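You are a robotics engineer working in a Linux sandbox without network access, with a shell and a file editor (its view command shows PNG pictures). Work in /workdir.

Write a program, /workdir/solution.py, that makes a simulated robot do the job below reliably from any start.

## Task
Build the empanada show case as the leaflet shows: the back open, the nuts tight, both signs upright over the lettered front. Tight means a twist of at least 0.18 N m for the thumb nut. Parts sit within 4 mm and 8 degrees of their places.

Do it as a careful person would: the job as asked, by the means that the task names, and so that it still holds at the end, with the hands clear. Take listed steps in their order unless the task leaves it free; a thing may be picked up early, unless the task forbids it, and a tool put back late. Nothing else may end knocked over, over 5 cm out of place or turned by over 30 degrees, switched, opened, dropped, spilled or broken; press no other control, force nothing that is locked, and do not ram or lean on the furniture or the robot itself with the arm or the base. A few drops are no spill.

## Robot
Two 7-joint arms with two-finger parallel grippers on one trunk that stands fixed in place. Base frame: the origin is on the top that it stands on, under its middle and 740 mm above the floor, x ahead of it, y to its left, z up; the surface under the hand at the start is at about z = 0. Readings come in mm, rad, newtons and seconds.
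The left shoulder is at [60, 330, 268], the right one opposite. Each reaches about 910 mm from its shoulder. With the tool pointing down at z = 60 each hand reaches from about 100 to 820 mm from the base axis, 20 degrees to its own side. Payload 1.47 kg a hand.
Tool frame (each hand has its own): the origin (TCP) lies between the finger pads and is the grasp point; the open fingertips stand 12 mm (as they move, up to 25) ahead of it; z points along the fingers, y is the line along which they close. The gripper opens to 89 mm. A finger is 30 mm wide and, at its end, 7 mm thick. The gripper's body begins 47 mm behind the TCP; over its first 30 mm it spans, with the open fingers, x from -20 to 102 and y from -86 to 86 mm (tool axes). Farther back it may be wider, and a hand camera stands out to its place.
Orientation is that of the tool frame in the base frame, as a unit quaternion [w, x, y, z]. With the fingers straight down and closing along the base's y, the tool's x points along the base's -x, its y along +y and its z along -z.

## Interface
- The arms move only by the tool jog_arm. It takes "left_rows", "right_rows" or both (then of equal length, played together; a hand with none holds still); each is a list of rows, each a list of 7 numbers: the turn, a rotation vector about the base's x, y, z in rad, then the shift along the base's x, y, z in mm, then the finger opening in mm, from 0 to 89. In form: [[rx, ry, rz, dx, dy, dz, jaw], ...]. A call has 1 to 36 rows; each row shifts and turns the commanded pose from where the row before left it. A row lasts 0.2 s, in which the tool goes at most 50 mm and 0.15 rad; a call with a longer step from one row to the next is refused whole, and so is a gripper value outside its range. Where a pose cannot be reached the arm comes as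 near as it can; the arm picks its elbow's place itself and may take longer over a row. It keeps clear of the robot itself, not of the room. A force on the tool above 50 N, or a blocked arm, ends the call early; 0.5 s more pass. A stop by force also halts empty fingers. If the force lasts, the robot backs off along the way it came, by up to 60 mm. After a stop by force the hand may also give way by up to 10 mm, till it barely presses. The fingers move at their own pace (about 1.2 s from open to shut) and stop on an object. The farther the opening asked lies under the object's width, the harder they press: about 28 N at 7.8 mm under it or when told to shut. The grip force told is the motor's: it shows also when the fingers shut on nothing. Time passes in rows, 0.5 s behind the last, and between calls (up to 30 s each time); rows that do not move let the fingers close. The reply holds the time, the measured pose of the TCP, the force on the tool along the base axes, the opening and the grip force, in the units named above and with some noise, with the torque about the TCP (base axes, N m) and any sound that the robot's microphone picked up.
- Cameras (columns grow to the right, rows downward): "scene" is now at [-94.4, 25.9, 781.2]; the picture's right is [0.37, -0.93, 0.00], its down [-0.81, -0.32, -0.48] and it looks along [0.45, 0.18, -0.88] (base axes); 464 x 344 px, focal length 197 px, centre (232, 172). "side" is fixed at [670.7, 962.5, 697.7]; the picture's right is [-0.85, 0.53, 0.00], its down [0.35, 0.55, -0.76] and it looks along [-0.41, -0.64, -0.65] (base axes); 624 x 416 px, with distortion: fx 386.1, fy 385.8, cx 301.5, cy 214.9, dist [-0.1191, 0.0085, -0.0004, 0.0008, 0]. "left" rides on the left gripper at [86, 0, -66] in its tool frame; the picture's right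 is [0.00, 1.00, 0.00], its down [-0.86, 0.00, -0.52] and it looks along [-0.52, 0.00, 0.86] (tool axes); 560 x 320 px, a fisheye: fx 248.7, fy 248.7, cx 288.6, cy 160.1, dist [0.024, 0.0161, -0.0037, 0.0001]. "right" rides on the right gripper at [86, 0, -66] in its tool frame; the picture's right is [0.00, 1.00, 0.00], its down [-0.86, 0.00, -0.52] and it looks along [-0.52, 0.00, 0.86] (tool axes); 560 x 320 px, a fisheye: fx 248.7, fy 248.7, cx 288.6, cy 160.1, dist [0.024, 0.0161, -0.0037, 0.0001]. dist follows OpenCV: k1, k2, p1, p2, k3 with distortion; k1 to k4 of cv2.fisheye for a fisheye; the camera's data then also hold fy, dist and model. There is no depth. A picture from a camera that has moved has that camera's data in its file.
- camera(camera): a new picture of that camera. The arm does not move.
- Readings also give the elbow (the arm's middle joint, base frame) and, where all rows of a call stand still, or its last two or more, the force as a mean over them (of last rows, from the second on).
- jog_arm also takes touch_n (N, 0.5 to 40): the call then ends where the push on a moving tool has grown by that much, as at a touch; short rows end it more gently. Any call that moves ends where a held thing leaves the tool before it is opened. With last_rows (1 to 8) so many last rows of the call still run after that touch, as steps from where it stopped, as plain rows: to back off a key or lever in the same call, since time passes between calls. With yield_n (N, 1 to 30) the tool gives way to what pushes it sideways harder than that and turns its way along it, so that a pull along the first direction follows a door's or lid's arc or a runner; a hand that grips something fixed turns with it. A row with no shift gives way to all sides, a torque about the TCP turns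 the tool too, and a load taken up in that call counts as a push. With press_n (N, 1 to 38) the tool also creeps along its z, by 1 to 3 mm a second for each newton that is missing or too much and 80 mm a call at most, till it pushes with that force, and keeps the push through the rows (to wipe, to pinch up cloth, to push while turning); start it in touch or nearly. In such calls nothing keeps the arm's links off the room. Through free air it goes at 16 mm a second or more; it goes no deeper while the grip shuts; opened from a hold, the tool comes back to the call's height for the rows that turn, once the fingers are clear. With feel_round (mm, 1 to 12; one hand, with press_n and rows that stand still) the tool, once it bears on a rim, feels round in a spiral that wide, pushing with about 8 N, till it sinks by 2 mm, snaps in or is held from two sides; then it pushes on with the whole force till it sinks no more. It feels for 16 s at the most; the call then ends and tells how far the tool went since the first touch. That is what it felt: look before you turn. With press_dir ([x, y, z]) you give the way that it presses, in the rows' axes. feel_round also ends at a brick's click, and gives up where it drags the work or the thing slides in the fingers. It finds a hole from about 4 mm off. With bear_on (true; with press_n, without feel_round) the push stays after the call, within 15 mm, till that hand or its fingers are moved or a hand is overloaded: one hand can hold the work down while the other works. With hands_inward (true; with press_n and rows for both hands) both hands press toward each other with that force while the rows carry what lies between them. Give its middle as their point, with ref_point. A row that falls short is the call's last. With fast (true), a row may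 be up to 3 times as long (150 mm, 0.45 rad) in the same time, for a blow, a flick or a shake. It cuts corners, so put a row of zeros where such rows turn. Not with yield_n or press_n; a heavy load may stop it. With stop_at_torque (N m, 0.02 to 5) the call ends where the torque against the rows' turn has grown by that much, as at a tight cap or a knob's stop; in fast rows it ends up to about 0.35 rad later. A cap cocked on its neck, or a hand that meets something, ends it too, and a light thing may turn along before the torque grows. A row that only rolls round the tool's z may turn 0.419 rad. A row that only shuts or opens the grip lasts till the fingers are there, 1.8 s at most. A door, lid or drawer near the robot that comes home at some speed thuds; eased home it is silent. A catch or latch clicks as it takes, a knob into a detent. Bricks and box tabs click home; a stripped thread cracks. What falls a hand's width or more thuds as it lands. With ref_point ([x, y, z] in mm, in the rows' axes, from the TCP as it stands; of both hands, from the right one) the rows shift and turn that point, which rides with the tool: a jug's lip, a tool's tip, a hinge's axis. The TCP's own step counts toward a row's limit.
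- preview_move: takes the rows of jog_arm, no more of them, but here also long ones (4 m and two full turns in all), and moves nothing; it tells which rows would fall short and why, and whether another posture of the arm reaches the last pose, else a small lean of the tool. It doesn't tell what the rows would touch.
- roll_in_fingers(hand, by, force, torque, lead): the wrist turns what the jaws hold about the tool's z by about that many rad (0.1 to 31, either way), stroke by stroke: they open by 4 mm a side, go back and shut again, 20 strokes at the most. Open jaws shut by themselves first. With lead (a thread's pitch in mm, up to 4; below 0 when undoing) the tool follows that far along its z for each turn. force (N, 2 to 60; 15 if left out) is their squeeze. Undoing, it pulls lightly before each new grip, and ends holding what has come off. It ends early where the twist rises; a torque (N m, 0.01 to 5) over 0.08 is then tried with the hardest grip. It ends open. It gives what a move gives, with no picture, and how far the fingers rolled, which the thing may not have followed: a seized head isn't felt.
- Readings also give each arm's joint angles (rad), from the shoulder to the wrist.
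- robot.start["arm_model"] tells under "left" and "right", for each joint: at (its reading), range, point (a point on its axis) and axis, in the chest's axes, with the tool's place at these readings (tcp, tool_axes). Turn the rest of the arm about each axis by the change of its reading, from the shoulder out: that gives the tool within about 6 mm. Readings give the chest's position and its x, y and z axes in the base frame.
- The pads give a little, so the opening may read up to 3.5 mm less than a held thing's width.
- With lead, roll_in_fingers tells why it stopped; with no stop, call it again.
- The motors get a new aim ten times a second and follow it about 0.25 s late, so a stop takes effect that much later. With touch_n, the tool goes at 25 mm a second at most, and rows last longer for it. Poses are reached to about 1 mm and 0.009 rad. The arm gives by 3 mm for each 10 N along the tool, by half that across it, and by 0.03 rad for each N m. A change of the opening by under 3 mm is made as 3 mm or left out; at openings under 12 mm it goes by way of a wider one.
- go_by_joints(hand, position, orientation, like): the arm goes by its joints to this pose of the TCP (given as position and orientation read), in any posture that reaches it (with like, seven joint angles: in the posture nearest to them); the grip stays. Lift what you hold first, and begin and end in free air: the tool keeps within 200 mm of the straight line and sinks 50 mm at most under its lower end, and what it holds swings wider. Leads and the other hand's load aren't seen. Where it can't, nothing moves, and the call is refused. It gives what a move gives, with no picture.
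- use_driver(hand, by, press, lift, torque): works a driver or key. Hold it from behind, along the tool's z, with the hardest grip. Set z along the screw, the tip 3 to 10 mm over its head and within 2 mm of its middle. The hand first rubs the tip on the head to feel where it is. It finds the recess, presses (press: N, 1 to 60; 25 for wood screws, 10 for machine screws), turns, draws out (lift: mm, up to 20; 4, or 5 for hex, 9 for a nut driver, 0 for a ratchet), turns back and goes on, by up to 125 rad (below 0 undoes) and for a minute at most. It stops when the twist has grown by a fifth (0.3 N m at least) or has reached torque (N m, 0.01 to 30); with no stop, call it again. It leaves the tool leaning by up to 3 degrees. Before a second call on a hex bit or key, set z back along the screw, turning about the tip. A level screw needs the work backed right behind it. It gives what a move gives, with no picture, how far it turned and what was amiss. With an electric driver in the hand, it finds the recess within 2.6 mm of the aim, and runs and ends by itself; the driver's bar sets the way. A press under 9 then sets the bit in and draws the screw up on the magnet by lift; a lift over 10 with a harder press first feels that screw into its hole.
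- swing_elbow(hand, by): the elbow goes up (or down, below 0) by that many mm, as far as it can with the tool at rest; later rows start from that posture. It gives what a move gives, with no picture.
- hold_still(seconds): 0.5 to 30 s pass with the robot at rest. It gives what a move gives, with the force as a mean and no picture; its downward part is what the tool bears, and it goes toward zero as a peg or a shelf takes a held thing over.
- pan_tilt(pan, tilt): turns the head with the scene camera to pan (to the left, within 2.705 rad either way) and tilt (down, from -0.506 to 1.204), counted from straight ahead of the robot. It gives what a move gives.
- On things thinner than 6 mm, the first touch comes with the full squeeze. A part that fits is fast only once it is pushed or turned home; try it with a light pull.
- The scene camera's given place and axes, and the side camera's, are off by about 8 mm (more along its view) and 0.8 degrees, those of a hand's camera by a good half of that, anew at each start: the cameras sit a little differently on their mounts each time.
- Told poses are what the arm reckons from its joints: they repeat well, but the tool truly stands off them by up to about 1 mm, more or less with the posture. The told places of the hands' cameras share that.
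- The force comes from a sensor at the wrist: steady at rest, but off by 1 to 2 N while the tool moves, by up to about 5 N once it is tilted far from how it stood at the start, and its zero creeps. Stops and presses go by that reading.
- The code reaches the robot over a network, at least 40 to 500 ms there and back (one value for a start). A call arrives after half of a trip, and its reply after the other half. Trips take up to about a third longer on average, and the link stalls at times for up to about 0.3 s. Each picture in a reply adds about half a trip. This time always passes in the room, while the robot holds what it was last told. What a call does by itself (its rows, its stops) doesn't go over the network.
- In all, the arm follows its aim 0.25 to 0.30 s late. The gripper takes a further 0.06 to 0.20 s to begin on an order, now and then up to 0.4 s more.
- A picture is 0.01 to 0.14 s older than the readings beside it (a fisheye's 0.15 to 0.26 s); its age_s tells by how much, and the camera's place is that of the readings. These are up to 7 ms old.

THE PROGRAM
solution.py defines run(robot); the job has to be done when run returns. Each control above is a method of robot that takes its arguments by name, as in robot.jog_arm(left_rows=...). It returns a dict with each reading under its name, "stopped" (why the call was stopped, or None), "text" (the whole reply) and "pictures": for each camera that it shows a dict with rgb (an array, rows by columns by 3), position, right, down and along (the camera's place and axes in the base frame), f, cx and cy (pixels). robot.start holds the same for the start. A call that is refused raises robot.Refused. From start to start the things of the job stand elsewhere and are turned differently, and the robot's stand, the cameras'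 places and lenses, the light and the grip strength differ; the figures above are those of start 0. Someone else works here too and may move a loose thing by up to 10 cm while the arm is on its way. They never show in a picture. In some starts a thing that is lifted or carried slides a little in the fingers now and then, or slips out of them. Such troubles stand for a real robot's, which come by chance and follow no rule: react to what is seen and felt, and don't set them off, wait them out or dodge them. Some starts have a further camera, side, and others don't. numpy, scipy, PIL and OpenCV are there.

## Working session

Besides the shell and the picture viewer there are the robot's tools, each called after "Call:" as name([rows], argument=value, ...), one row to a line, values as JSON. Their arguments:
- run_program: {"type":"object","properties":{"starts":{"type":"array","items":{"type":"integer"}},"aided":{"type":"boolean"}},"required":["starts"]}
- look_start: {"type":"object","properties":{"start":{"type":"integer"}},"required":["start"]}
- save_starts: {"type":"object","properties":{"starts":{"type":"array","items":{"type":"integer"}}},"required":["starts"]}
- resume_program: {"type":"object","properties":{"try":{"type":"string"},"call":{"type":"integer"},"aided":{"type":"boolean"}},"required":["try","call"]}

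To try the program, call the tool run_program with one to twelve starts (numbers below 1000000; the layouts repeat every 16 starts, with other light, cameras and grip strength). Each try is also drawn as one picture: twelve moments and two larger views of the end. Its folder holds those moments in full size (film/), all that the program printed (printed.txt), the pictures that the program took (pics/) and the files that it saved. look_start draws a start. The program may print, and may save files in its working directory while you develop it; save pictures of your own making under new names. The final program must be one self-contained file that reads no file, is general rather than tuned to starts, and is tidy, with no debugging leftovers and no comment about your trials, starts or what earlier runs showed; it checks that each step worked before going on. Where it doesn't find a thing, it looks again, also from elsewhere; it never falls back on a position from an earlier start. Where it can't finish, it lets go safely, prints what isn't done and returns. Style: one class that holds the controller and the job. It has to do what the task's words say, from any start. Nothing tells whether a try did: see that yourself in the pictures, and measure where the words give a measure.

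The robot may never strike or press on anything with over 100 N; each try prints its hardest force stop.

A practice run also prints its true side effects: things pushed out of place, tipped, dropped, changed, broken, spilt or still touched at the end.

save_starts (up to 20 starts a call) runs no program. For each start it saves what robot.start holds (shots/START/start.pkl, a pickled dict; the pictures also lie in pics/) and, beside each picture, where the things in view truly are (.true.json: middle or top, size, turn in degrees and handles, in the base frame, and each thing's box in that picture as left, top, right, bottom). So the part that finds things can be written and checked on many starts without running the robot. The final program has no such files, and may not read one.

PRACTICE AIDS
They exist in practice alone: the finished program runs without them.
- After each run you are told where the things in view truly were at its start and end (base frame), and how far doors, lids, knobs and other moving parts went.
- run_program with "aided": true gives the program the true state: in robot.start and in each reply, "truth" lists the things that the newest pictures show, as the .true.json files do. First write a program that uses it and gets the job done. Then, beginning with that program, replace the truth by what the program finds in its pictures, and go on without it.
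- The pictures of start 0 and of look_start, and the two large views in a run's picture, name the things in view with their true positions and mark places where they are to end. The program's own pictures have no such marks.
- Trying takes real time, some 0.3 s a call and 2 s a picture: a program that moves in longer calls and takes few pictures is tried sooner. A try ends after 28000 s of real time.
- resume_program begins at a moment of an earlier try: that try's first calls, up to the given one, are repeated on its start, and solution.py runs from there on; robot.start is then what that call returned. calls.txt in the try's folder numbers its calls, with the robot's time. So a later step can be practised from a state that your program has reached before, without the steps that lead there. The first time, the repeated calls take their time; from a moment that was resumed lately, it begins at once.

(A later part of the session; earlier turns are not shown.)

```bash
cd /workdir && for d in runs/018_start* runs/016_start3[678] runs/016_start43; do n=${d##*start}; echo -n "$((n%16)) "; grep -m1 "spot nut" $d/log.txt | cut -c1-200; done; grep -E "fit#.* nut" runs/018_start63/log.txt | head
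```

```text
0   65.2  spot nut 0.90[253.5 220.5] 0.88[103.5 246. ] 0.88[204. 183.] 0.86[271.5 285. ]
1   66.9  spot nut 0.83[279. 252.] 0.83[205.5 352.5] 0.83[162.  289.5] 0.81[261. 153.]
2   65.1  spot nut 0.85[ 96.  250.5] 0.82[150.  190.5] 0.81[226.5 280.5] 0.76[258.  361.5]
3   75.8  spot nut 0.83[162.  190.5] 0.83[138. 270.] 0.80[159. 321.] 0.70[210.  313.5]
7   68.1  spot nut 0.89[180. 291.] 0.85[243.  253.5] 0.75[312. 387.] 0.66[175.5 355.5]
8   61.7  spot nut 0.95[145.5 244.5] 0.95[267. 228.] 0.91[217.5 202.5] 0.85[229.5 303. ]
9   65.6  spot nut 0.90[199.5 292.5] 0.89[258.  307.5] 0.88[129.  250.5] 0.83[141. 189.]
10   68.7  spot nut 0.91[180. 288.] 0.90[192. 210.] 0.89[159.  139.5] 0.83[252. 264.]
12   72.0  spot nut 0.89[144. 258.] 0.88[259.5 196.5] 0.85[181.5 199.5] 0.81[193.5 355.5]
13   61.3  spot nut 0.88[156. 243.] 0.86[207. 336.] 0.83[223.5 285. ] 0.70[148.5 372. ]
14   75.2  spot nut 0.87[216. 237.] 0.87[136.5 265.5] 0.81[193.5 159. ] 0.75[258.  370.5]
15   63.9  spot nut 0.90[270. 297.] 0.89[253.5 247.5] 0.89[168. 267.] 0.84[217.5 364.5]
4   64.1  spot nut 0.87[229.5 213. ] 0.85[145.5 208.5] 0.79[238.5 315. ] 0.72[181.5 366. ]
5   64.0  spot nut 0.85[280.5 336. ] 0.85[256.5 163.5] 0.85[223.5 258. ] 0.84[195.  358.5]
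6   67.5  spot nut 0.92[171. 270.] 0.85[250.5 226.5] 0.78[223.5 300. ] 0.69[172.5 375. ]
11   67.9  spot nut 0.94[ 63. 246.] 0.91[198. 300.] 0.87[124.5 162. ] 0.85[222. 237.]
 639.1  fit#143 nut v64 q0.92 [251.5 245.9] d [-1.1 -1.2]  vs truth [-0.5 -1.1] 0.0 z0 tilt 0
 642.8  fit#144 nut v65 q0.90 [252.3 246.3] d [0.8 0.4]  vs truth [ 0.3 -0.7] 0.0 z0 tilt 0
 661.0  fit#145 nut v66 q0.76 [300.1 -91.1] d [2.1] HELD 
 676.6  fit#146 nut v67 q1.00 [298.2 -93.2] d [1.8 2.8]  vs truth [-0.8 -1.2] 0.0 z0 tilt 0
 680.4  fit#147 nut v68 q0.91 [298.8 -92.3] d [-0.6 -0.9]  vs truth [-0.2 -0.3] 0.0 z0 tilt 0
 693.3  fit#148 nut v69 q0.85 [328.  123.3] d [4.9] HELD 
 696.1  fit#150 nut v70 q0.78 [327.7 123.9] d [3.5] HELD 
 700.8  fit#152 nut v71 q0.85 [327.6 123.7] d [3.8] HELD 
 785.2  fit#154 nut v72 q0.69 [327.  124.5] d [-0.9 -1.1]  vs truth [-0.  -0.5] 0.0 z155 tilt 0
```

```bash
cd /workdir && ./lg runs/018_start62/log.txt | awk '$1>765 && $1<830' | cut -c1-200; echo; ./lg runs/018_start51/log.txt | awk '$1>722 && $1<770' | cut -c1-200; for n in 48 50 56 57 58 63; do ./lg runs/018_start$n/log.txt | awk '/===== roof/{f=1} /===== nut/{f=0} f' | grep -E " t[367] |press_n" | cut -c1-150; echo; done
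```

```text
 765.3 fit#147 roof v67 q0.98 [450.3 537.8] d [0.6 0. -0.2] vs truth [0.3 0.8] -0.0 z0 tilt 0
 767.2 1 [454.4 539.2 74.1] tw87 w 46.0 F [0.5 0.2 -0.4] T [-0.02,0.1,0.01]
 769.8 8 t5 [454.7 539.7 37.1] tw87 w 46.0 F [0.2 0.3 -0.5] T [-0.04,0.04,0.02]
 771.5 1 [454.6 539.7 37.3] tw87 w 19.9 F [0. -0.1 -0.3] T [-0.14,0.01,-0.04]
 773.5 5 [454.5 539.3 63.2] tw87 w 19.9 F [0.7 0.1 -3. ] T [0.01,0.12,0.0]
 775.9 7 [453.4 539.5 314.8] tw87 w 19.9 F [0. -0.1 -3.2] T [0.03,0.0,0.0]
 779.2 12 [401.6 211.2 315. ] case[0.2 4.1] tw109 w 19.9 F [0.4 -0.2 -2.7] T [0.04,0.04,0.01]
 781.1 truth in hand [-0.7 -0.9 0.4] tilt 0
 781.1 fit#148 roof v68 q0.78 [397.9 211.7] d [0.1 3.1 0.1] HELD 
 783.4 3 [402.2 211.5 219.8] case[-0.1 4.7] tw109 w 19.9 F [0.2 0.1 -2.9] T [0.0,0.03,0.01]
 784.8 truth in hand [0.4 -0.1 -0.1] tilt 0
 784.8 fit#149 roof v69 q0.76 [398.1 211.7] d [-0. 4. 0.1] HELD 
 786.6 1 [402.1 211.7 219.8] case[-0.3 4.6] tw109 w 19.9 F [0.3 0.1 -3.1] T [-0.01,0.04,0.01]
 789.1 9 t3 [402. 211.2 204.2] case[0.2 4.5] tw109 w 19.9 F [0.3 0.4 -2.9] T [-0.06,0.05,0.01] stop 8: TOUCH
 790.7 truth in hand [-0.1 -0.9 -0.7] tilt 0
 790.7 fit#150 roof v70 q0.61 [397.9 210.8] d [0.4 3.7 -0.5] HELD 
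 793.3 5 t6 [401.4 211.8 194.7] case[-0.4 3.9] tw109 w 19.9 F [0.6 -0.6 -2.7] T [0.01,0.07,-0.02]
 795.1 8 t6 [401.7 211.7 192.8] case[-0.3 4.2] tw109 w 19.9 F [-0.1 -0.2 -2.3] T [0.09,0.02,-0.01] stop 4: TOUCH
 796.6 truth in hand [0.6 -0.7 -0.3] tilt 0
 796.6 fit#151 roof v71 q0.83 [397.7 211.8] d [-0.4 4.4 -0.2] HELD 
 796.6 PRINT roof: the roof would not go home
 799.1 4 [401.5 212.5 315.3] case[-1.1 4. ] tw109 w 19.9 F [0.5 0.3 -2.9] T [-0.04,0.08,0.02]
 801.0 4 [402.1 211.3 315.7] case[0.1 4.6] tw109 w 19.9 F [0.3 0.4 -3.2] T [-0.04,0.05,0.02]
 802.9 truth in hand [-0.6 -0.9 -0.2] tilt 0
 802.9 fit#152 roof v72 q0.79 [397.9 211.3] d [0.2 3.8 -0.1] HELD 
 805.1 3 [402. 211.9 219. ] case[-0.5 4.5] tw109 w 19.9 F [0.2 0.1 -3. ] T [-0.01,0.02,0.01]
 806.5 truth in hand [0.1 -0.8 -0.8] tilt 0
 806.5 fit#153 roof v73 q0.82 [397.8 211.9] d [0.1 4.4 0.1] HELD 
 808.4 1 [401.6 211.4 218.5] case[-0. 4.1] tw109 w 19.9 F [0.3 0.2 -2.8] T [-0.01,0.04,0.01]
 811.0 8 t3 [401.6 211.4 194.3] case[-0. 4.1] tw109 w 19.9 F [0.2 0.1 -2.9] T [-0.02,0.04,0.02]
 813.1 8 t6 [401.7 211.5 188.3] case[-0.1 4.2] tw109 w 19.9 F [0.2 0.1 -2.9] T [-0.01,0.03,0.01] stop 6: TOUCH
 814.6 truth in hand [0.7 -0.9 0.2] tilt 2
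 814.6 fit#154 roof v74 q0.90 [398. 211.4] d [-0.1 4.2 -1.7] HELD 
 814.6 PRINT roof: the roof would not go home
 817.2 4 [401.2 211.6 315.3] case[-0.2 3.7] tw109 w 19.9 F [0.2 0.2 -3. ] T [-0.01,0.05,0.01]
 818.9 4 [401.8 210.5 316. ] case[0.9 4.3] tw109 w 19.9 F [0.4 0. -3. ] T [0.01,0.06,0.03]
 820.8 truth in hand [-0.6 -0.7 0.6] tilt 0
 820.8 fit#155 roof v75 q0.97 [397.8 211.3] d [0.2 3.6 -0. ] HELD 
 823.1 3 [402.2 210.8 219.7] case[0.6 4.7] tw109 w 19.9 F [0.6 0.2 -2.7] T [-0.02,0.09,0.02]
 824.5 truth in hand [-0.1 0.2 -0.1] tilt 0
 824.5 fit#156 roof v76 q0.68 [397.9 211.8] d [0.3 4.1 -0.1] HELD 
 826.5 1 [401.9 211.3 218.7] case[0.1 4.4] tw109 w 19.9 F [0.3 0.3 -2.9] T [-0.03,0.05,0.03]
 828.9 9 t3 [402. 211. 204.1] case[0.4 4.5] tw109 w 19.9 F [0.3 -0.6 -2.7] T [0.06,0.06,0.02] stop 8: TOUCH

 722.1 1 [429.7 508.2 74. ] tw-131 w 46.0 F [0. 0.1 -0.4] T [-0.01,0.0,-0.01]
 724.7 8 t5 [429.5 508.4 37.4] tw-131 w 46.0 F [0. -0.1 -0.8] T [0.0,0.02,0.0]
 726.4 1 [429.2 508.4 37.3] tw-131 w 19.9 F [-0.1 0.1 -0.8] T [0.01,-0.01,-0.02]
 728.3 5 [429.3 508.1 63.6] tw-131 w 19.9 F [-0.2 -0.2 -2.9] T [0.02,-0.04,-0.02]
 730.6 7 [428.7 507.6 314.8] tw-131 w 19.9 F [-0.2 -0.4 -3.3] T [0.06,-0.04,-0.01]
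 733.6 10 [378.8 224.9 315.8] case[0.8 3.7] tw-63 w 19.9 F [-0.2 0.3 -3.3] T [-0.04,-0.02,-0.02]
 735.4 truth in hand [0.8 0.3 0.8] tilt 0
 735.4 fit#145 roof v66 q0.77 [375.2 224.6] d [0.3 3.5 0.4] HELD 
 737.6 3 [379.3 226.4 219.4] case[-0.6 4.4] tw-64 w 19.9 F [-0.1 -0.1 -3. ] T [0.01,-0.01,-0.02]
 739.0 truth in hand [0.4 0.4 -0.1] tilt 0
 739.0 fit#146 roof v67 q0.87 [375.4 225.3] d [0.2 4. -0.2] HELD 
 740.9 1 [379.2 226.5 219.4] case[-0.7 4.4] tw-64 w 19.9 F [-0.2 0.1 -3. ] T [-0.01,-0.02,-0.01]
 743.3 9 t3 [379.1 226.3 203.4] case[-0.5 4.2] tw-64 w 19.9 F [-0.6 0. -3.1] T [-0.01,-0.03,0.03] stop 8: TOUCH
 744.8 truth in hand [0.1 0.2 -0.2] tilt 0
 744.8 fit#147 roof v68 q0.65 [375.2 225.5] d [-0.5 3.4 0.3] HELD 
 747.4 5 t6 [378.9 226.2 195.4] case[-0.5 4. ] tw-64 w 19.9 F [0.1 -0.1 -3.3] T [0.01,0.02,0.01]
 749.5 8 t6 [378.9 225.9 188.9] case[-0.2 4. ] tw-64 w 19.9 F [-0.1 -0.1 -1.5] T [0.18,-0.09,-0.01] stop 6: TOUCH
 751.0 truth in hand [0.3 -0.1 -0.4] tilt 2
 751.0 fit#148 roof v69 q0.64 [374.7 226. ] d [-0.5 3.7 1.7] HELD 
 751.0 PRINT roof: the roof would not go home
 753.4 4 [379.1 227.1 314.5] case[-1.3 4.4] tw-64 w 19.9 F [0. -0.2 -3. ] T [0.04,-0.01,-0.01]
 755.1 4 [379.1 227. 314.9] case[-1.2 4.3] tw-64 w 19.9 F [0.3 0. -2.9] T [0.01,0.04,-0.01]
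 756.9 truth in hand [0.5 0.5 -1.5] tilt 0
 756.9 fit#149 roof v70 q0.75 [375.4 225.5] d [0.1 4.4 0.2] HELD 
 759.1 3 [379.4 226.8 218.6] case[-1. 4.6] tw-64 w 19.9 F [-0.3 -0.1 -3.1] T [0.01,-0.04,0.0]
 760.4 truth in hand [0.2 -0.3 -0.9] tilt 0
 760.4 fit#150 roof v71 q0.66 [375.6 225.4] d [-0.2 3.9 -0.3] HELD 
 762.4 1 [379.4 226.7 218.5] case[-0.9 4.6] tw-64 w 19.9 F [-0.2 -0.1 -3.4] T [0.01,-0.05,0.0]
 764.9 8 t3 [379.2 226.5 195.5] case[-0.7 4.4] tw-64 w 19.9 F [-0.3 0. -3.1] T [-0.01,-0.04,0.01]
 767.1 8 t6 [378.6 226.6 188.1] case[-0.9 3.8] tw-64 w 19.9 F [-0.4 -0.1 -2.9] T [0.03,-0.06,0.01] stop 7: TOUCH
 768.6 truth in hand [1.1 0.2 -0.4] tilt 2
 768.6 fit#151 roof v72 q0.63 [375.1 225.3] d [-0.2 3.4 1.6] HELD 
 768.6 PRINT roof: the roof would not go home
 605.7 9 t3 [403.9 196.1 192.5] case[-1.3 4.1] tw-72 w 19.9 F [-0.1 0.3 -2.4] T [-0.03,-0.04,0.02]
 608.0 8 t6 [404.5 195.9 183.8] case[-1.1 4.7] tw-72 w 19.9 F [-0.1 0.5 -2. ] T [-0.09,-0.04,0.01] stop 8: TOUCH

 607.0 9 t3 [395.5 235.1 194.1] case[-0.2 4.5] tw-69 w 20.0 F [0.2 0.1 -1.5] T [-0.02,0.02,0.02]
 609.4 8 t6 [395.8 234.6 184.5] case[0.3 4.7] tw-69 w 20.0 F [0.2 0.2 -1.7] T [-0.04,0.02,0.01] stop 8: TOUCH

 550.3 9 t3 [417. 203.1 194. ] case[0. 4.] tw-73 w 19.9 F [-0.4 -0.1 -2.2] T [0.0,-0.07,0.01]
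 552.7 8 t6 [417.2 202.5 184.4] case[0.6 4.2] tw-73 w 19.9 F [-0.4 0.3 -2.4] T [-0.02,-0.08,0.02] stop 8: TOUCH

 650.2 9 t3 [402.3 225.4 193.6] case[0.9 4.3] tw97 w 20.0 F [0.2 0.1 -2.4] T [-0.03,0.02,0.0]
 652.7 8 t6 [403.1 225.3 184.4] case[0.8 5.1] tw97 w 20.0 F [0.1 0.2 -2.3] T [-0.03,0.01,-0.01] stop 8: TOUCH

 670.2 9 t3 [394.1 170.1 194.8] case[-0.8 3.4] tw105 w 20.0 F [0. 0.3 -2. ] T [-0.06,-0.02,-0.03]
 672.7 8 t6 [395.1 170. 184.2] case[-0.9 4.4] tw105 w 20.0 F [-0.3 0.1 -1.7] T [-0.09,-0.04,-0.04] stop 8: TOUCH

 616.5 8 t3 [403.9 217.5 194.7] case[1. 4.8] tw102 w 20.0 F [-0.3 -0.1 -2.5] T [0.01,-0.05,-0.03]
 618.9 8 t6 [404.4 217.3 184.7] case[1.2 5.3] tw102 w 20.0 F [-0.2 0. -2.7] T [0.0,-0.05,-0.01] stop 8: TOUCH
```

```bash
cd /workdir && ./lg runs/018_start57/log.txt | awk '$1>655 && $1<710' | cut -c1-200; echo;  for n in 48 50 56 58 62; do ./lg runs/018_start$n/log.txt | awk '/===== nut/{f=1} /===== black/{f=0} f' | grep -E " t[367] |press_n" | grep case | cut -c1-150; echo; done
```

```text
 655.5 2 [402.5 225.2 214.8] case[1. 4.5] tw97 w 45.5 F [0.3 0.3 0.1] T [-0.05,0.05,-0.01]
 656.8 3 [402.2 225.2 315.3] case[1.1 4.3] tw97 w 45.5 F [0.1 -0.1 -0.1] T [0.01,0.03,-0.01]
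 658.0 fit#146 base v68 q0.96 [399.2 226.8] d [0. 1. 0.] vs truth [0.2 0.8] 0.4 z0 tilt 0
 658.0 fit#147 roof v68 q0.98 [399.2 226.9] d [-0.1 0. 0. ] vs truth [-0.8 0.9] 0.5 z147 tilt 0
 658.0 ===== nut [102. -62.]
 670.8 go_b [257.7 308.3 315.2] tw156 w 45.5 F [0.2 0.2 0. ] T [-0.04,0.05,-0.02]
 672.2 fit#148 nut v69 q0.91 [257. 307.7] d [-0.7 -0.2] vs truth [-1. 0.7] 0.0 z0 tilt 0
 675.1 7 [257. 307.7 53.3] tw156 w 45.5 F [0.3 -0.3 0.2] T [0.05,0.05,-0.01]
 676.3 fit#149 nut v70 q0.82 [257.5 307.7] d [0.6 -0. ] vs truth [-0.5 0.7] 0.0 z0 tilt 0
 677.5 1 [257.9 308.3 53.8] tw156 w 45.5 F [0.3 0. -0.1] T [0.0,0.06,-0.02]
 679.4 5 t5 [259.7 308.5 28.9] tw156 w 45.5 F [0.2 0.1 -0.2] T [-0.01,0.04,-0.02]
 681.1 1 [260.6 307.8 28.8] tw156 w 26.0 F [0.4 0. 0.1] T [0.0,0.04,-0.01]
 683.4 4 [258.5 308. 51. ] tw156 w 26.0 F [0.2 0.3 -0.6] T [-0.04,0.03,-0.01]
 685.7 7 [256.8 308. 315.4] tw156 w 26.0 F [0.3 0. -0.6] T [-0.01,0.06,-0.02]
 689.8 10 [321.1 137.2 315.3] case[101.4 -62.1] tw132 w 26.0 F [0.1 0.1 -0.7] T [-0.03,0.03,-0.01]
 691.1 truth in hand [1.9 0.1 0.3] tilt 1
 691.1 fit#150 nut v71 q0.79 [321.1 137.1] d [0.8] HELD 
 691.1 fit#151 base v71 q0.88 [399.3 227.1] d [-0.4 0.1 0. ] vs truth [0.3 1.1] 0.4 z0 tilt 0
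 692.8 3 [321.1 137.5 213.2] case[101.4 -62.2] tw132 w 26.0 F [0.2 0.3 -0.5] T [-0.04,0.06,0.0]
 694.0 truth in hand [2.3 0.1 -3. ] tilt 1
 694.0 fit#152 nut v72 q0.80 [321.1 137.7] d [4.4] HELD 
 694.0 fit#153 base v72 q0.86 [399.8 226.7] d [0.3 0.6 -0. ] vs truth [0.8 0.7] 0.4 z0 tilt 0
 695.3 1 [321.9 136.8 212.8] case[101.6 -61.9] tw132 w 26.0 F [0.1 0. -0.5] T [0.0,0.04,-0.01]
 697.7 9 t3 [322. 137. 195.9] case[101.4 -61.8] tw132 w 26.0 F [0.1 -0.2 0.2] T [0.0,0.03,0.0] stop 8: TOUCH
 699.0 truth in hand [2. 0.2 -2.9] tilt 1
 699.0 fit#154 nut v73 q0.69 [322. 137.] d [3.9] HELD 
 702.2 6 [322. 136.9 194.9] case[101.5 -61.8] tw165 w 22.0 F [0.2 0. -0.1] T [0.01,0.03,-0.01]
 706.4 15 {'stop_at_torque': 0.1} [322.3 136.9 195. ] case[101.5 -61.5] tw-165 w 22.0 F [0.2 0.1 -0.1] T [-0.02,0.04,-0.02]
 706.4 PRINT nut: the nut came off its rod
 707.7 1 [322.4 136.8 195.1] case[101.5 -61.4] tw-165 w 46.0 F [0.3 0. -0.1] T [-0.01,0.06,-0.01]
 709.2 4 [321.6 137.4 315. ] case[101.1 -62.3] tw-165 w 46.0 F [0.3 0.4 0.2] T [-0.06,0.05,-0.01]

 647.1 9 t3 [332.7 96.8 189.7] case[102.8 -62.8] tw-98 w 26.0 F [0.2 0.4 0.3] T [-0.05,0.01,0.0] stop 9: TOUCH
 816.7 8 t3 [456.8 90.9 193.3] case[101.6 62. ] tw-62 w 25.2 F [-0.4 0.8 -0.2] T [-0.06,-0.01,0.02] stop 7: TOUCH
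1017.5 9 t3 [467.6 292.9 193.2] case[-101.6 61.6] tw107 w 26.0 F [0. 0.4 -0.2] T [-0.06,0.01,0.02] stop 8: TOUCH
1020.4 5 t6 [467.3 292.7 189.9] case[-101.3 61.3] tw107 w 26.0 F [-3.2 -0.2 1.3] T [-0.07,0.09,0.03] stop 4: TOUCH
1241.8 9 t3 [345. 299.4 195. ] case[-101.6 -62.1] tw108 w 25.6 F [-1.1 0.4 0.5] T [-0.01,0.03,0.03] stop 7: TOUCH
1244.5 6 t6 [345.1 299.3 195.1] case[-101.5 -62. ] tw108 w 25.6 F [-0.7 0.3 0.4] T [-0.04,0.01,0.02] stop 3: TOUCH
1248.4 3 {'press_n': 8,'feel_round': 3} [343.5 299.4 189.5] case[-101.5 -63.6] tw108 w 25.6 F [-0.1 0.3 0.3] T [-0.01,0.0,0.01] the left tool went sin
1249.4 2 t3 [343.5 299.4 189.5] case[-101.5 -63.6] tw108 w 25.6 F [-0.1 0.4 0.4] T [-0.01,-0.01,-0.01] stop 2: TOUCH

 693.1 9 t3 [340.1 126.6 194. ] case[102.9 -62.1] tw-63 w 25.6 F [-0.6 0.3 0.4] T [0.0,0.01,0.01] stop 8: TOUCH
 696.2 5 t6 [339.8 126.8 193.5] case[102.6 -62.4] tw-63 w 25.6 F [-1.5 0.7 -0.4] T [-0.01,0.13,0.0] stop 4: TOUCH
 706.0 3 {'press_n': 8,'feel_round': 3} [339. 126.8 188.7] case[102.6 -63.2] tw-63 w 25.2 F [0. 0.5 0.5] T [-0.02,0.02,0.0] the left tool went since t
 707.1 1 t3 [339. 126.8 188.7] case[102.6 -63.2] tw-63 w 25.2 F [-0.1 0.6 0.9] T [-0.06,0.02,0.01] stop 1: TOUCH
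 866.0 9 t3 [463.7 138.6 195.4] case[102.8 62.5] tw-149 w 26.0 F [-0.9 0.5 0.4] T [-0.07,0.0,0.0] stop 7: TOUCH
 869.2 6 t6 [463.9 138.7 195.6] case[102.8 62.7] tw-149 w 26.0 F [-0.2 0.3 0.6] T [-0.03,0.02,0.0] stop 3: TOUCH
 873.4 3 {'press_n': 8,'feel_round': 3} [462.1 139.3 190.3] case[102. 60.9] tw-149 w 26.0 F [-0.1 0.7 0.7] T [-0.11,-0.01,0.0] the left tool went sinc
 874.5 2 t3 [462.1 139.3 190.3] case[102. 60.9] tw-149 w 26.0 F [0.2 0.7 0.8] T [-0.1,0.02,-0.01] stop 2: TOUCH
1076.5 9 t3 [444. 342.5 195.4] case[-102.2 62.4] tw139 w 26.0 F [-0.1 0.5 1.1] T [-0.05,0.08,0.01] stop 8: TOUCH
1079.3 5 t6 [444. 342.3 195.3] case[-102. 62.4] tw139 w 26.0 F [0. 0.2 0.9] T [-0.06,0.1,0.01] stop 3: TOUCH
1086.6 3 {'press_n': 8,'feel_round': 3} [442.3 342.3 189.9] case[-102.1 60.7] tw139 w 26.0 F [0.4 0. 0.6] T [-0.07,0.0,-0.02] the left tool went since
1087.7 2 t3 [442.3 342.2 189.9] case[-102. 60.7] tw139 w 26.0 F [0.7 0. 0.7] T [-0.02,0.05,-0.02] stop 2: TOUCH
1316.6 8 t3 [319.3 330. 194.1] case[-102. -61.9] tw-99 w 25.2 F [0. -0.1 1. ] T [-0.01,0.09,0.0] stop 7: TOUCH
1319.5 5 t6 [319.2 329.9 194. ] case[-101.9 -62. ] tw-99 w 25.2 F [0. 0.1 0.6] T [-0.02,0.08,-0.01] stop 3: TOUCH
1331.8 3 {'press_n': 8,'feel_round': 3} [315.3 329.1 188.7] case[-101.5 -66. ] tw-98 w 25.2 F [-1.4 0.8 1.9] T [-0.07,0.18,-0.01] the left tool went s
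1333.0 2 t3 [315.2 329. 188.7] case[-101.4 -66.1] tw-98 w 25.2 F [0.3 0.1 0.8] T [-0.04,0.16,-0.01] stop 2: TOUCH

 591.1 8 t3 [346.8 103.9 193.2] case[102.3 -62.8] tw-99 w 26.0 F [-1.5 0.3 -0.1] T [0.0,-0.03,0.02] stop 7: TOUCH
 594.4 5 t6 [346.9 103.9 189.1] case[102.3 -62.7] tw-99 w 25.5 F [-0.2 0.3 0.2] T [-0.01,0.02,0.01] stop 5: TOUCH
 750.9 9 t3 [471.2 97.8 193.8] case[101.7 62.6] tw147 w 26.0 F [0. 0.1 -0.1] T [-0.02,0.04,0.02] stop 8: TOUCH
 753.6 5 t6 [471.1 97.9 193.4] case[101.6 62.5] tw147 w 26.0 F [-0.3 0.3 -0.6] T [-0.04,0.01,0.02] stop 4: TOUCH
 761.8 3 {'press_n': 8,'feel_round': 3} [470.8 97.6 188. ] case[101.9 62.2] tw146 w 25.2 F [0.2 -0.2 0.3] T [0.0,0.04,0.02] the left tool went since t
 762.9 1 t3 [470.7 97.6 188. ] case[101.9 62.1] tw146 w 25.2 F [0.2 -0.2 0. ] T [-0.01,0.02,0.02] stop 1: TOUCH
 975.0 9 t3 [479.4 302.5 189.2] case[-102.1 62.2] tw-89 w 26.0 F [-0.1 0.2 0.2] T [-0.01,-0.02,0.02] stop 9: TOUCH
1201.5 9 t3 [356. 307. 193.1] case[-101.9 -61.6] tw-88 w 25.5 F [-0.2 0.2 -1. ] T [0.01,0.01,0.01] stop 8: TOUCH
1204.3 5 t6 [355.5 307.1 188.7] case[-102. -62.1] tw-88 w 25.2 F [-0.3 0.2 -0.2] T [-0.02,0.04,0.0] stop 4: TOUCH

 719.5 9 t3 [311.4 81.9 193.7] case[102.1 -62.2] tw-101 w 25.2 F [-0.3 0.2 -0.1] T [-0.05,-0.01,0.0] stop 8: TOUCH
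 723.1 5 t6 [310.9 82.1 189.7] case[102. -62.7] tw-101 w 25.2 F [-0.1 0.1 0.7] T [-0.06,-0.04,-0.01] stop 5: TOUCH
 886.0 9 t3 [432.4 58.9 189.6] case[102.3 61.4] tw-65 w 25.5 F [0. -0.3 0.5] T [-0.01,0.07,-0.01] stop 9: TOUCH
1058.5 9 t3 [470.3 258.7 190.4] case[-100.9 61.4] tw-91 w 26.0 F [-0.1 -0.1 0.5] T [-0.01,0.1,0.0] stop 9: TOUCH
1384.8 9 t3 [349.4 282.9 193.8] case[-102.6 -62.1] tw-92 w 25.5 F [0.2 -0.3 0.6] T [0.02,0.03,-0.01] stop 8: TOUCH
1388.3 4 t6 [349.1 283. 189.6] case[-102.6 -62.4] tw-92 w 25.5 F [0.2 -0.3 0.9] T [0.0,0.12,-0.03] stop 4: TOUCH

1053.3 9 t3 [335.4 108.4 195. ] case[102.8 -62.3] tw-51 w 26.0 F [0.2 0.3 -0.5] T [0.0,0.12,0.01] stop 8: TOUCH
1057.2 6 t6 [335.5 108.2 194.9] case[103. -62.2] tw-51 w 26.0 F [0.4 0.2 -0.1] T [0.0,0.15,0.01] stop 4: TOUCH
1062.4 3 {'press_n': 8,'feel_round': 3} [333.4 108.7 189.7] case[102.5 -64.3] tw-51 w 26.0 F [0.9 -0.8 -0.2] T [0.06,0.11,0.01] the left tool went sin
1063.8 2 t3 [333.4 108.7 189.7] case[102.5 -64.3] tw-51 w 26.0 F [0.9 -0.3 0. ] T [0.06,0.12,0.01] stop 2: TOUCH
1238.6 9 t3 [459.9 109.2 196. ] case[101.6 62.8] tw-136 w 26.0 F [1. 0. -0.1] T [0.02,0.18,0.01] stop 7: TOUCH
1242.5 6 t6 [459.7 109.1 195.5] case[101.7 62.6] tw-136 w 26.0 F [0.7 0. -0.6] T [0.02,0.13,0.01] stop 4: TOUCH
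1248.1 3 {'press_n': 8,'feel_round': 3} [457.3 107.9 189. ] case[102.9 60.2] tw-136 w 26.0 F [1.2 -0.2 -0.4] T [0.02,0.16,0.01] the left tool went sin
1249.5 2 t3 [457.3 107.9 189. ] case[102.9 60.2] tw-136 w 26.0 F [1. 0.1 -0.3] T [0.0,0.16,0.01] stop 2: TOUCH
1442.4 9 t3 [460. 312.8 194.2] case[-101.7 61.8] tw-88 w 26.0 F [1.1 0.6 -1.1] T [-0.07,0.17,0.0] stop 8: TOUCH
1446.4 5 t6 [459.6 312.5 189.5] case[-101.4 61.4] tw-87 w 26.0 F [0.5 0.3 -0.9] T [-0.08,0.15,0.0] stop 4: TOUCH
1701.8 9 t3 [337.3 313.5 195.6] case[-101.8 -61.4] tw-87 w 25.6 F [0.3 0.2 -1.2] T [0.01,0.2,0.0] stop 7: TOUCH
1705.5 5 t6 [337.5 313.4 195.6] case[-101.7 -61.2] tw-87 w 25.6 F [0.7 0.2 -0.8] T [-0.02,0.16,0.01] stop 3: TOUCH
1710.7 3 {'press_n': 8,'feel_round': 3} [335.8 313.8 188.4] case[-102.1 -62.9] tw-87 w 25.2 F [0.8 0. -0.6] T [-0.01,0.17,0.0] the left tool went sinc
1712.0 1 t3 [335.8 313.8 188.4] case[-102.1 -62.9] tw-87 w 25.2 F [1. 0.1 -0.7] T [0.0,0.17,0.02] stop 1: TOUCH
```

```bash
cd /workdir && ./lg runs/018_start50/log.txt | awk '/===== nut/{f=1} /===== black/{f=0} f' | grep -E "fit#.* (base|nut) |press_n|truth in hand| t5 |=====" | cut -c1-260 | head -70;  ./lg runs/018_start50/log.txt | awk '$1>1315 && $1<1360' | cut -c1-260
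```

```text
 614.4 ===== nut [102. -62.]
 629.3 fit#110 nut v63 q0.85 [225.5 280.7] d [-0.4 -1.1] vs truth [-31.5 -81.3] 0.0 z0 tilt 0
 633.0 fit#111 nut v64 q0.74 [224.9 281.2] d [-0.6 0.5] vs truth [-32.1 -80.8] 0.0 z0 tilt 0
 635.9 5 t5 [225. 274.9 30.9] tw-71 w 45.6 F [-0.6 -0.3 0. ] T [0.05,-0.09,-0.03]
 649.1 truth in hand [151.7 325.4 239.8] tilt 0
 649.1 fit#112 nut v65 q0.91 [330.5 27.6] d [4.2] HELD 
 671.5 fit#113 nut v66 q0.91 [331.6 27.4] d [1.5 0.8] vs truth [237.6 -222.6] 0.0 z0 tilt 0
 675.0 fit#114 nut v67 q0.83 [331. 28.4] d [-1.2 0.3] vs truth [237. -221.6] 0.0 z0 tilt 0
 678.0 5 t5 [330.6 28.5 28.8] tw-42 w 45.6 F [0.2 0. 0.3] T [-0.01,0.02,0.01]
 686.8 truth in hand [-219.5 120.3 286. ] tilt 0
 686.8 fit#115 nut v68 q0.81 [339.9 126.6] d [3.9] HELD 
 686.8 fit#116 base v68 q0.83 [391.8 235. ] d [-0.7 -0. 0. ] vs truth [0.8 0. ] -0.5 z0 tilt 0
 689.7 truth in hand [-218.9 120.5 180.6] tilt 0
 689.7 fit#117 nut v69 q0.66 [340.1 126.8] d [4.6] HELD 
 689.7 fit#118 base v69 q0.87 [391.9 235.1] d [-0. 0.1 0.1] vs truth [0.9 0.1] -0.4 z0 tilt 0
 694.5 truth in hand [-219. 120.3 165.4] tilt 0
 694.5 fit#119 nut v70 q0.67 [340.2 126.5] d [3.4] HELD 
 697.4 truth in hand [-218.9 119.5 164.8] tilt 0
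 697.4 fit#120 nut v71 q0.68 [339.8 126.7] d [3.6] HELD 
 706.0 3 {'press_n': 8,'feel_round': 3} [339. 126.8 188.7] case[102.6 -63.2] tw-63 w 25.2 F [0. 0.5 0.5] T [-0.02,0.02,0.0] the left tool went since the first touch: [-0.6,-0.2,-0.8] stop 3: it sank and bears again,or is held from two sides
 794.1 fit#121 base v72 q0.79 [391.7 234.2] d [0.9 -0.2 -0.4] vs truth [1.7 -0.8] -0.7 z0 tilt 0
 794.1 fit#122 nut v72 q0.74 [338.6 126.4] d [0.5 -0.7] vs truth [81.6 -235.6] 0.0 z0 tilt 0
 794.1 ===== nut [102. 62.]
 808.2 fit#123 nut v73 q0.92 [257.1 363. ] d [-0.1 1.5] vs truth [0.1 1. ] 0.0 z0 tilt 0
 812.2 fit#124 nut v74 q0.89 [256.4 362.2] d [-0.7 -0.8] vs truth [-0.6 0.2] 0.0 z0 tilt 0
 815.1 5 t5 [256.2 367.6 30.7] tw-101 w 46.4 F [1.3 0.4 0.5] T [-0.04,0.19,-0.08]
 826.5 truth in hand [-0. -0.2 -0.3] tilt 0
 826.5 fit#125 nut v75 q0.68 [329.8 559.9] d [4.4] HELD 
 841.8 fit#126 nut v76 q0.94 [330.5 558.8] d [0.5 -1.2] vs truth [0.5 -0.2] 0.0 z0 tilt 0
 845.3 fit#127 nut v77 q0.83 [329.9 559.4] d [-0.6 0.7] vs truth [-0.1 0.4] 0.0 z0 tilt 0
 848.2 5 t5 [329.8 559.3 29.3] tw-145 w 46.4 F [0.4 0.4 0.6] T [-0.07,0.06,0.0]
 859.8 truth in hand [-0.4 -0.5 1.2] tilt 1
 859.8 fit#128 nut v78 q0.79 [462.6 137.5] d [3.8] HELD 
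 859.8 fit#129 base v78 q0.92 [391.5 234.7] d [-0.5 -0.1 0.4] vs truth [1.5 -0.3] -0.3 z0 tilt 0
 862.6 truth in hand [0.1 -0.3 0.1] tilt 0
 862.6 fit#130 nut v79 q0.79 [463.1 138.3] d [4.] HELD 
 862.6 fit#131 base v79 q0.86 [391.5 234.8] d [-0.2 -0.1 -0. ] vs truth [1.5 -0.2] -0.4 z0 tilt 0
 867.4 truth in hand [-0. -0.6 0.5] tilt 0
 867.4 fit#132 nut v80 q0.85 [463.9 138.6] d [4.1] HELD 
 870.4 truth in hand [-0. -0.6 0.6] tilt 1
 870.4 fit#133 nut v81 q0.85 [463.9 138.6] d [3.9] HELD 
 873.4 3 {'press_n': 8,'feel_round': 3} [462.1 139.3 190.3] case[102. 60.9] tw-149 w 26.0 F [-0.1 0.7 0.7] T [-0.11,-0.01,0.0] the left tool went since the first touch: [-1.8,0.8,-5.4] stop 3: it sank and bears again,or is held from two sides
1002.5 fit#134 base v82 q0.79 [391.7 234.9] d [-0. 0.3 -0.4] vs truth [1.7 -0.1] -0.8 z0 tilt 0
1002.5 fit#135 nut v82 q0.78 [462.3 139.2] d [-0.3 -0.4] vs truth [0.3 0.2] 0.0 z155 tilt 0
1002.5 ===== nut [-102. 62.]
1018.4 fit#136 nut v83 q1.00 [147. 188.3] d [-1.1 -1.2] vs truth [53. -61.7] 0.0 z0 tilt 0
1022.1 fit#137 nut v84 q0.88 [147.5 188.6] d [0.5 0.3] vs truth [53.5 -61.4] 0.0 z0 tilt 0
1025.0 5 t5 [147.9 186.7 31.7] tw133 w 46.4 F [-0.4 -0.3 -0.1] T [0.06,-0.05,-0.01]
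1037.1 truth in hand [142.2 111.3 197.7] tilt 0
1037.1 fit#138 nut v85 q0.69 [301.1 -31.1] d [4.6] HELD 
1052.8 fit#139 nut v86 q0.89 [299.7 -30.2] d [-0.3 1.1] vs truth [-162.3 -169.2] 0.0 z155 tilt 0
1056.4 fit#140 nut v87 q0.92 [299.9 -30.9] d [0.2 -0.7] vs truth [-162.1 -169.9] 0.0 z155 tilt 0
1059.3 5 t5 [300.2 -30.5 29. ] tw146 w 46.4 F [0.3 0.4 0.3] T [-0.07,0.04,0.0]
1070.2 truth in hand [-143.9 -144.2 133. ] tilt 0
1070.2 fit#141 nut v88 q0.72 [444.5 342.1] d [3.1] HELD 
1070.2 fit#142 base v88 q0.78 [391.6 235.2] d [-0.4 -0.1 0.2] vs truth [1.6 0.2] -0.5 z0 tilt 0
1073.0 truth in hand [-143.5 -145.3 27.4] tilt 0
1073.0 fit#143 nut v89 q0.79 [443.8 342.4] d [3.9] HELD 
1073.0 fit#144 base v89 q0.83 [391.6 234.9] d [0.3 -0. 0. ] vs truth [1.6 -0.1] -0.5 z0 tilt 0
1077.7 truth in hand [-143.3 -145.4 11.8] tilt 0
1077.7 fit#145 nut v90 q0.83 [444. 342.3] d [4.3] HELD 
1080.6 truth in hand [-143.2 -145.3 11.9] tilt 0
1080.6 fit#146 nut v91 q0.83 [444. 342.2] d [3.9] HELD 
1086.6 3 {'press_n': 8,'feel_round': 3} [442.3 342.3 189.9] case[-102.1 60.7] tw139 w 26.0 F [0.4 0. 0.6] T [-0.07,0.0,-0.02] the left tool went since the first touch: [-1.7,-0.1,-5.1] stop 3: it sank and bears again,or is held from two sides
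1235.8 fit#147 base v92 q0.75 [391.4 234.6] d [0.2 -0.2 0.2] vs truth [1.4 -0.4] -0.4 z0 tilt 0
1235.8 fit#148 nut v92 q0.85 [442.5 342.1] d [0.1 -0.7] vs truth [-19.5 203.1] 0.0 z155 tilt 0
1235.8 ===== nut [-102. -62.]
1251.1 fit#149 nut v93 q0.80 [94.3 248. ] d [-0.7 -1.6] vs truth [0.3 -2. ] 0.0 z0 tilt 0
1254.9 fit#150 nut v94 q0.89 [93.4 248.5] d [-0.9 0.5] vs truth [-0.6 -1.5] 0.0 z0 tilt 0
1257.8 5 t5 [93.4 243.2 30.8] tw-21 w 46.4 F [-0.5 -0.2 -0.2] T [0.05,-0.07,-0.04]
1316.6 8 t3 [319.3 330. 194.1] case[-102. -61.9] tw-99 w 25.2 F [0. -0.1 1. ] T [-0.01,0.09,0.0] stop 7: TOUCH
1317.9 truth in hand [0. 0.3 0.1] tilt 1
1317.9 fit#158 nut v100 q0.85 [319.3 330. ] d [3.9] HELD 
1319.5 5 t6 [319.2 329.9 194. ] case[-101.9 -62. ] tw-99 w 25.2 F [0. 0.1 0.6] T [-0.02,0.08,-0.01] stop 3: TOUCH
1320.8 truth in hand [-0.1 0.2 -0. ] tilt 1
1320.8 fit#159 nut v101 q0.87 [319.2 329.9] d [4.1] HELD 
1331.8 3 {'press_n': 8,'feel_round': 3} [315.3 329.1 188.7] case[-101.5 -66. ] tw-98 w 25.2 F [-1.4 0.8 1.9] T [-0.07,0.18,-0.01] the left tool went since the first touch: [-3.3,-0.6,-0.9] stop 3: it sank and bears again,or is held from two sides
1333.0 2 t3 [315.2 329. 188.7] case[-101.4 -66.1] tw-98 w 25.2 F [0.3 0.1 0.8] T [-0.04,0.16,-0.01] stop 2: TOUCH
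1338.6 16 [315.3 329.4 188.3] case[-101.8 -66. ] tw165 w 25.6 F [0.6 0.1 0.8] T [-0.03,0.12,0.01]
1342.3 15 {'stop_at_torque': 0.1} [315.2 329.3 187.2] case[-101.7 -66.1] tw-165 w 25.6 F [-3.4 2.3 0.3] T [0.04,0.17,0.03]
1349.8 19 [315.5 329.4 186.4] case[-101.8 -65.8] tw165 w 25.6 F [1.1 0.5 0.2] T [-0.06,0.09,-0.04]
1354.7 15 {'stop_at_torque': 0.1} [315.2 329.3 185.2] case[-101.7 -66.1] tw-165 w 25.2 F [-0.3 3. -2.1] T [0.11,0.08,0.03]
```

```bash
cd /workdir && cat show.py; ls shots/*/pics/*side.png | wc -l; python3 show.py v/a.png 3 0.8 $(ls shots/*/pics/*side.png | head -9); ./lg runs/027_start0/log.txt | grep -E "CASE|STEP" | cut -c1-200 | head -24
```

```text
import sys,cv2,numpy as np
# show.py out cols scale files...   (hand pictures are turned upright)
out,cols,sc=sys.argv[1],int(sys.argv[2]),float(sys.argv[3])
ims=[]
for f in sys.argv[4:]:
    i=cv2.imread(f)
    if i.shape[:2]==(320,560): i=i[::-1,::-1]
    i=cv2.resize(i,None,fx=sc,fy=sc,interpolation=cv2.INTER_CUBIC)
    cv2.putText(i,f.split('/')[-1][:-4],(5,16),0,0.55,(0,255,255),1)
    ims.append(i)
h=max(i.shape[0] for i in ims); w=max(i.shape[1] for i in ims)
M=np.zeros(((len(ims)+cols-1)//cols*h,cols*w,3),np.uint8)
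for k,i in enumerate(ims): M[(k//cols)*h:(k//cols)*h+i.shape[0],(k%cols)*w:(k%cols)*w+i.shape[1]]=i
cv2.imwrite(out,M)
16
 152.9 CASE side0 stop at True [117.7 0.2 0.5] aim [117.6 -0. 0.2]
 153.9 STEP [117.6 0.6] F [4.8 -0.5] w 30.0 ([0.0,4.0],90,array([59. ,-0.2,2. ])) aim [114.7 0.2]
 155.1 STEP [117.8 8.5] F [6.6 -0.3] w 30.0 ([0.0,12.0],86,array([59. ,-0.2,6. ])) aim [114.4 8.5]
 156.1 STEP [117.6 10.8] F [6.9 0. ] w 30.0 ([0.0,14.0],85,array([59. ,-0.2,7. ])) aim [114.2 10.5]
 157.1 STEP [116.9 12.9] F [6. -0.3] w 30.0 ([0.0,15.0],85,array([58. ,-0.3,7. ])) aim [114. 12.6]
 158.1 STEP [114. 14.] F [-1.1 0. ] w 30.0 ([0.0,4.0],90,array([58. ,-0.3,2. ])) aim [113.8 14.6]
 159.2 STEP [114.2 16.4] F [0. 0.] w 30.0 ([0.0,4.0],90,array([58. ,-0.3,2. ])) aim [113.5 16.7]
 160.2 STEP [113.1 20.4] F [0.2 0. ] w 30.0 ([0.0,4.0],90,array([58. ,-0.3,2. ])) aim [112.9 20.7]
 161.4 STEP [111.8 28.4] F [0.1 -0.1] w 30.0 ([0.0,4.0],90,array([58. ,-0.3,2. ])) aim [111.2 28.8]
 162.8 STEP [103.9 49.7] F [0.3 0. ] w 30.0 ([0.0,4.0],90,array([58. ,-0.3,2. ])) aim [103.9 50.1]
 177.1 CASE flush stop at True [117.2 -0.8 0.2] aim [117.3 0. 0.5]
 178.1 STEP [117.1 0.2] F [4.7 -0.6] w 30.4 ([0.0,4.0],90,array([58. ,-0.3,2. ])) aim [115.2 0.5]
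 179.3 STEP [117.2 8. ] F [4.8 -0.4] w 30.0 ([0.0,12.0],86,array([58. ,-0.3,6. ])) aim [114.9 8.7]
 180.3 STEP [116.7 12.4] F [4.1 -0.3] w 30.0 ([0.0,14.0],85,array([58. ,-0.3,7. ])) aim [114.6 12.8]
 181.3 STEP [113.9 17.1] F [-0.4 -0.3] w 30.0 ([0.0,4.0],90,array([57.9,0.7,2. ])) aim [114.1 16.9]
 182.3 STEP [113.7 20.3] F [-0.5 -0.2] w 30.0 ([0.0,4.0],90,array([57.9,0.7,2. ])) aim [113.5 20.9]
 183.6 STEP [112.3 29.3] F [-0.1 0.1] w 30.0 ([0.0,4.0],90,array([57.9,0.7,2. ])) aim [111.8 29. ]
 185.0 STEP [104.5 50.4] F [-0. -0.3] w 30.0 ([0.0,4.0],90,array([57.9,0.7,2. ])) aim [104.3 50.3]
 204.9 CASE pad15 stop at True [116.2 -0. 1.4] aim [116.1 -0. 1.6]
 205.9 STEP [115.1 1.2] F [6.6 -0.5] w 31.2 ([0.0,4.0],90,array([57.9,0.7,2. ])) aim [112.2 1.6]
 207.1 STEP [115.2 10.3] F [5.9 -0.3] w 31.2 ([0.0,13.0],86,array([58. ,-0.3,6. ])) aim [111.9 9.8]
 208.2 STEP [110.6 13.9] F [-0.1 0.1] w 30.0 ([0.0,4.0],90,array([57.8,1.7,2. ])) aim [111.6 13.9]
 209.2 STEP [111.2 18.3] F [-0.2 -0.4] w 30.0 ([0.0,4.0],90,array([57.8,1.7,2. ])) aim [111.1 18. ]
 210.2 STEP [109.9 22.3] F [-0.1 -0.2] w 30.0 ([0.0,4.0],90,array([57.8,1.7,2. ])) aim [110.5 22.1]
```

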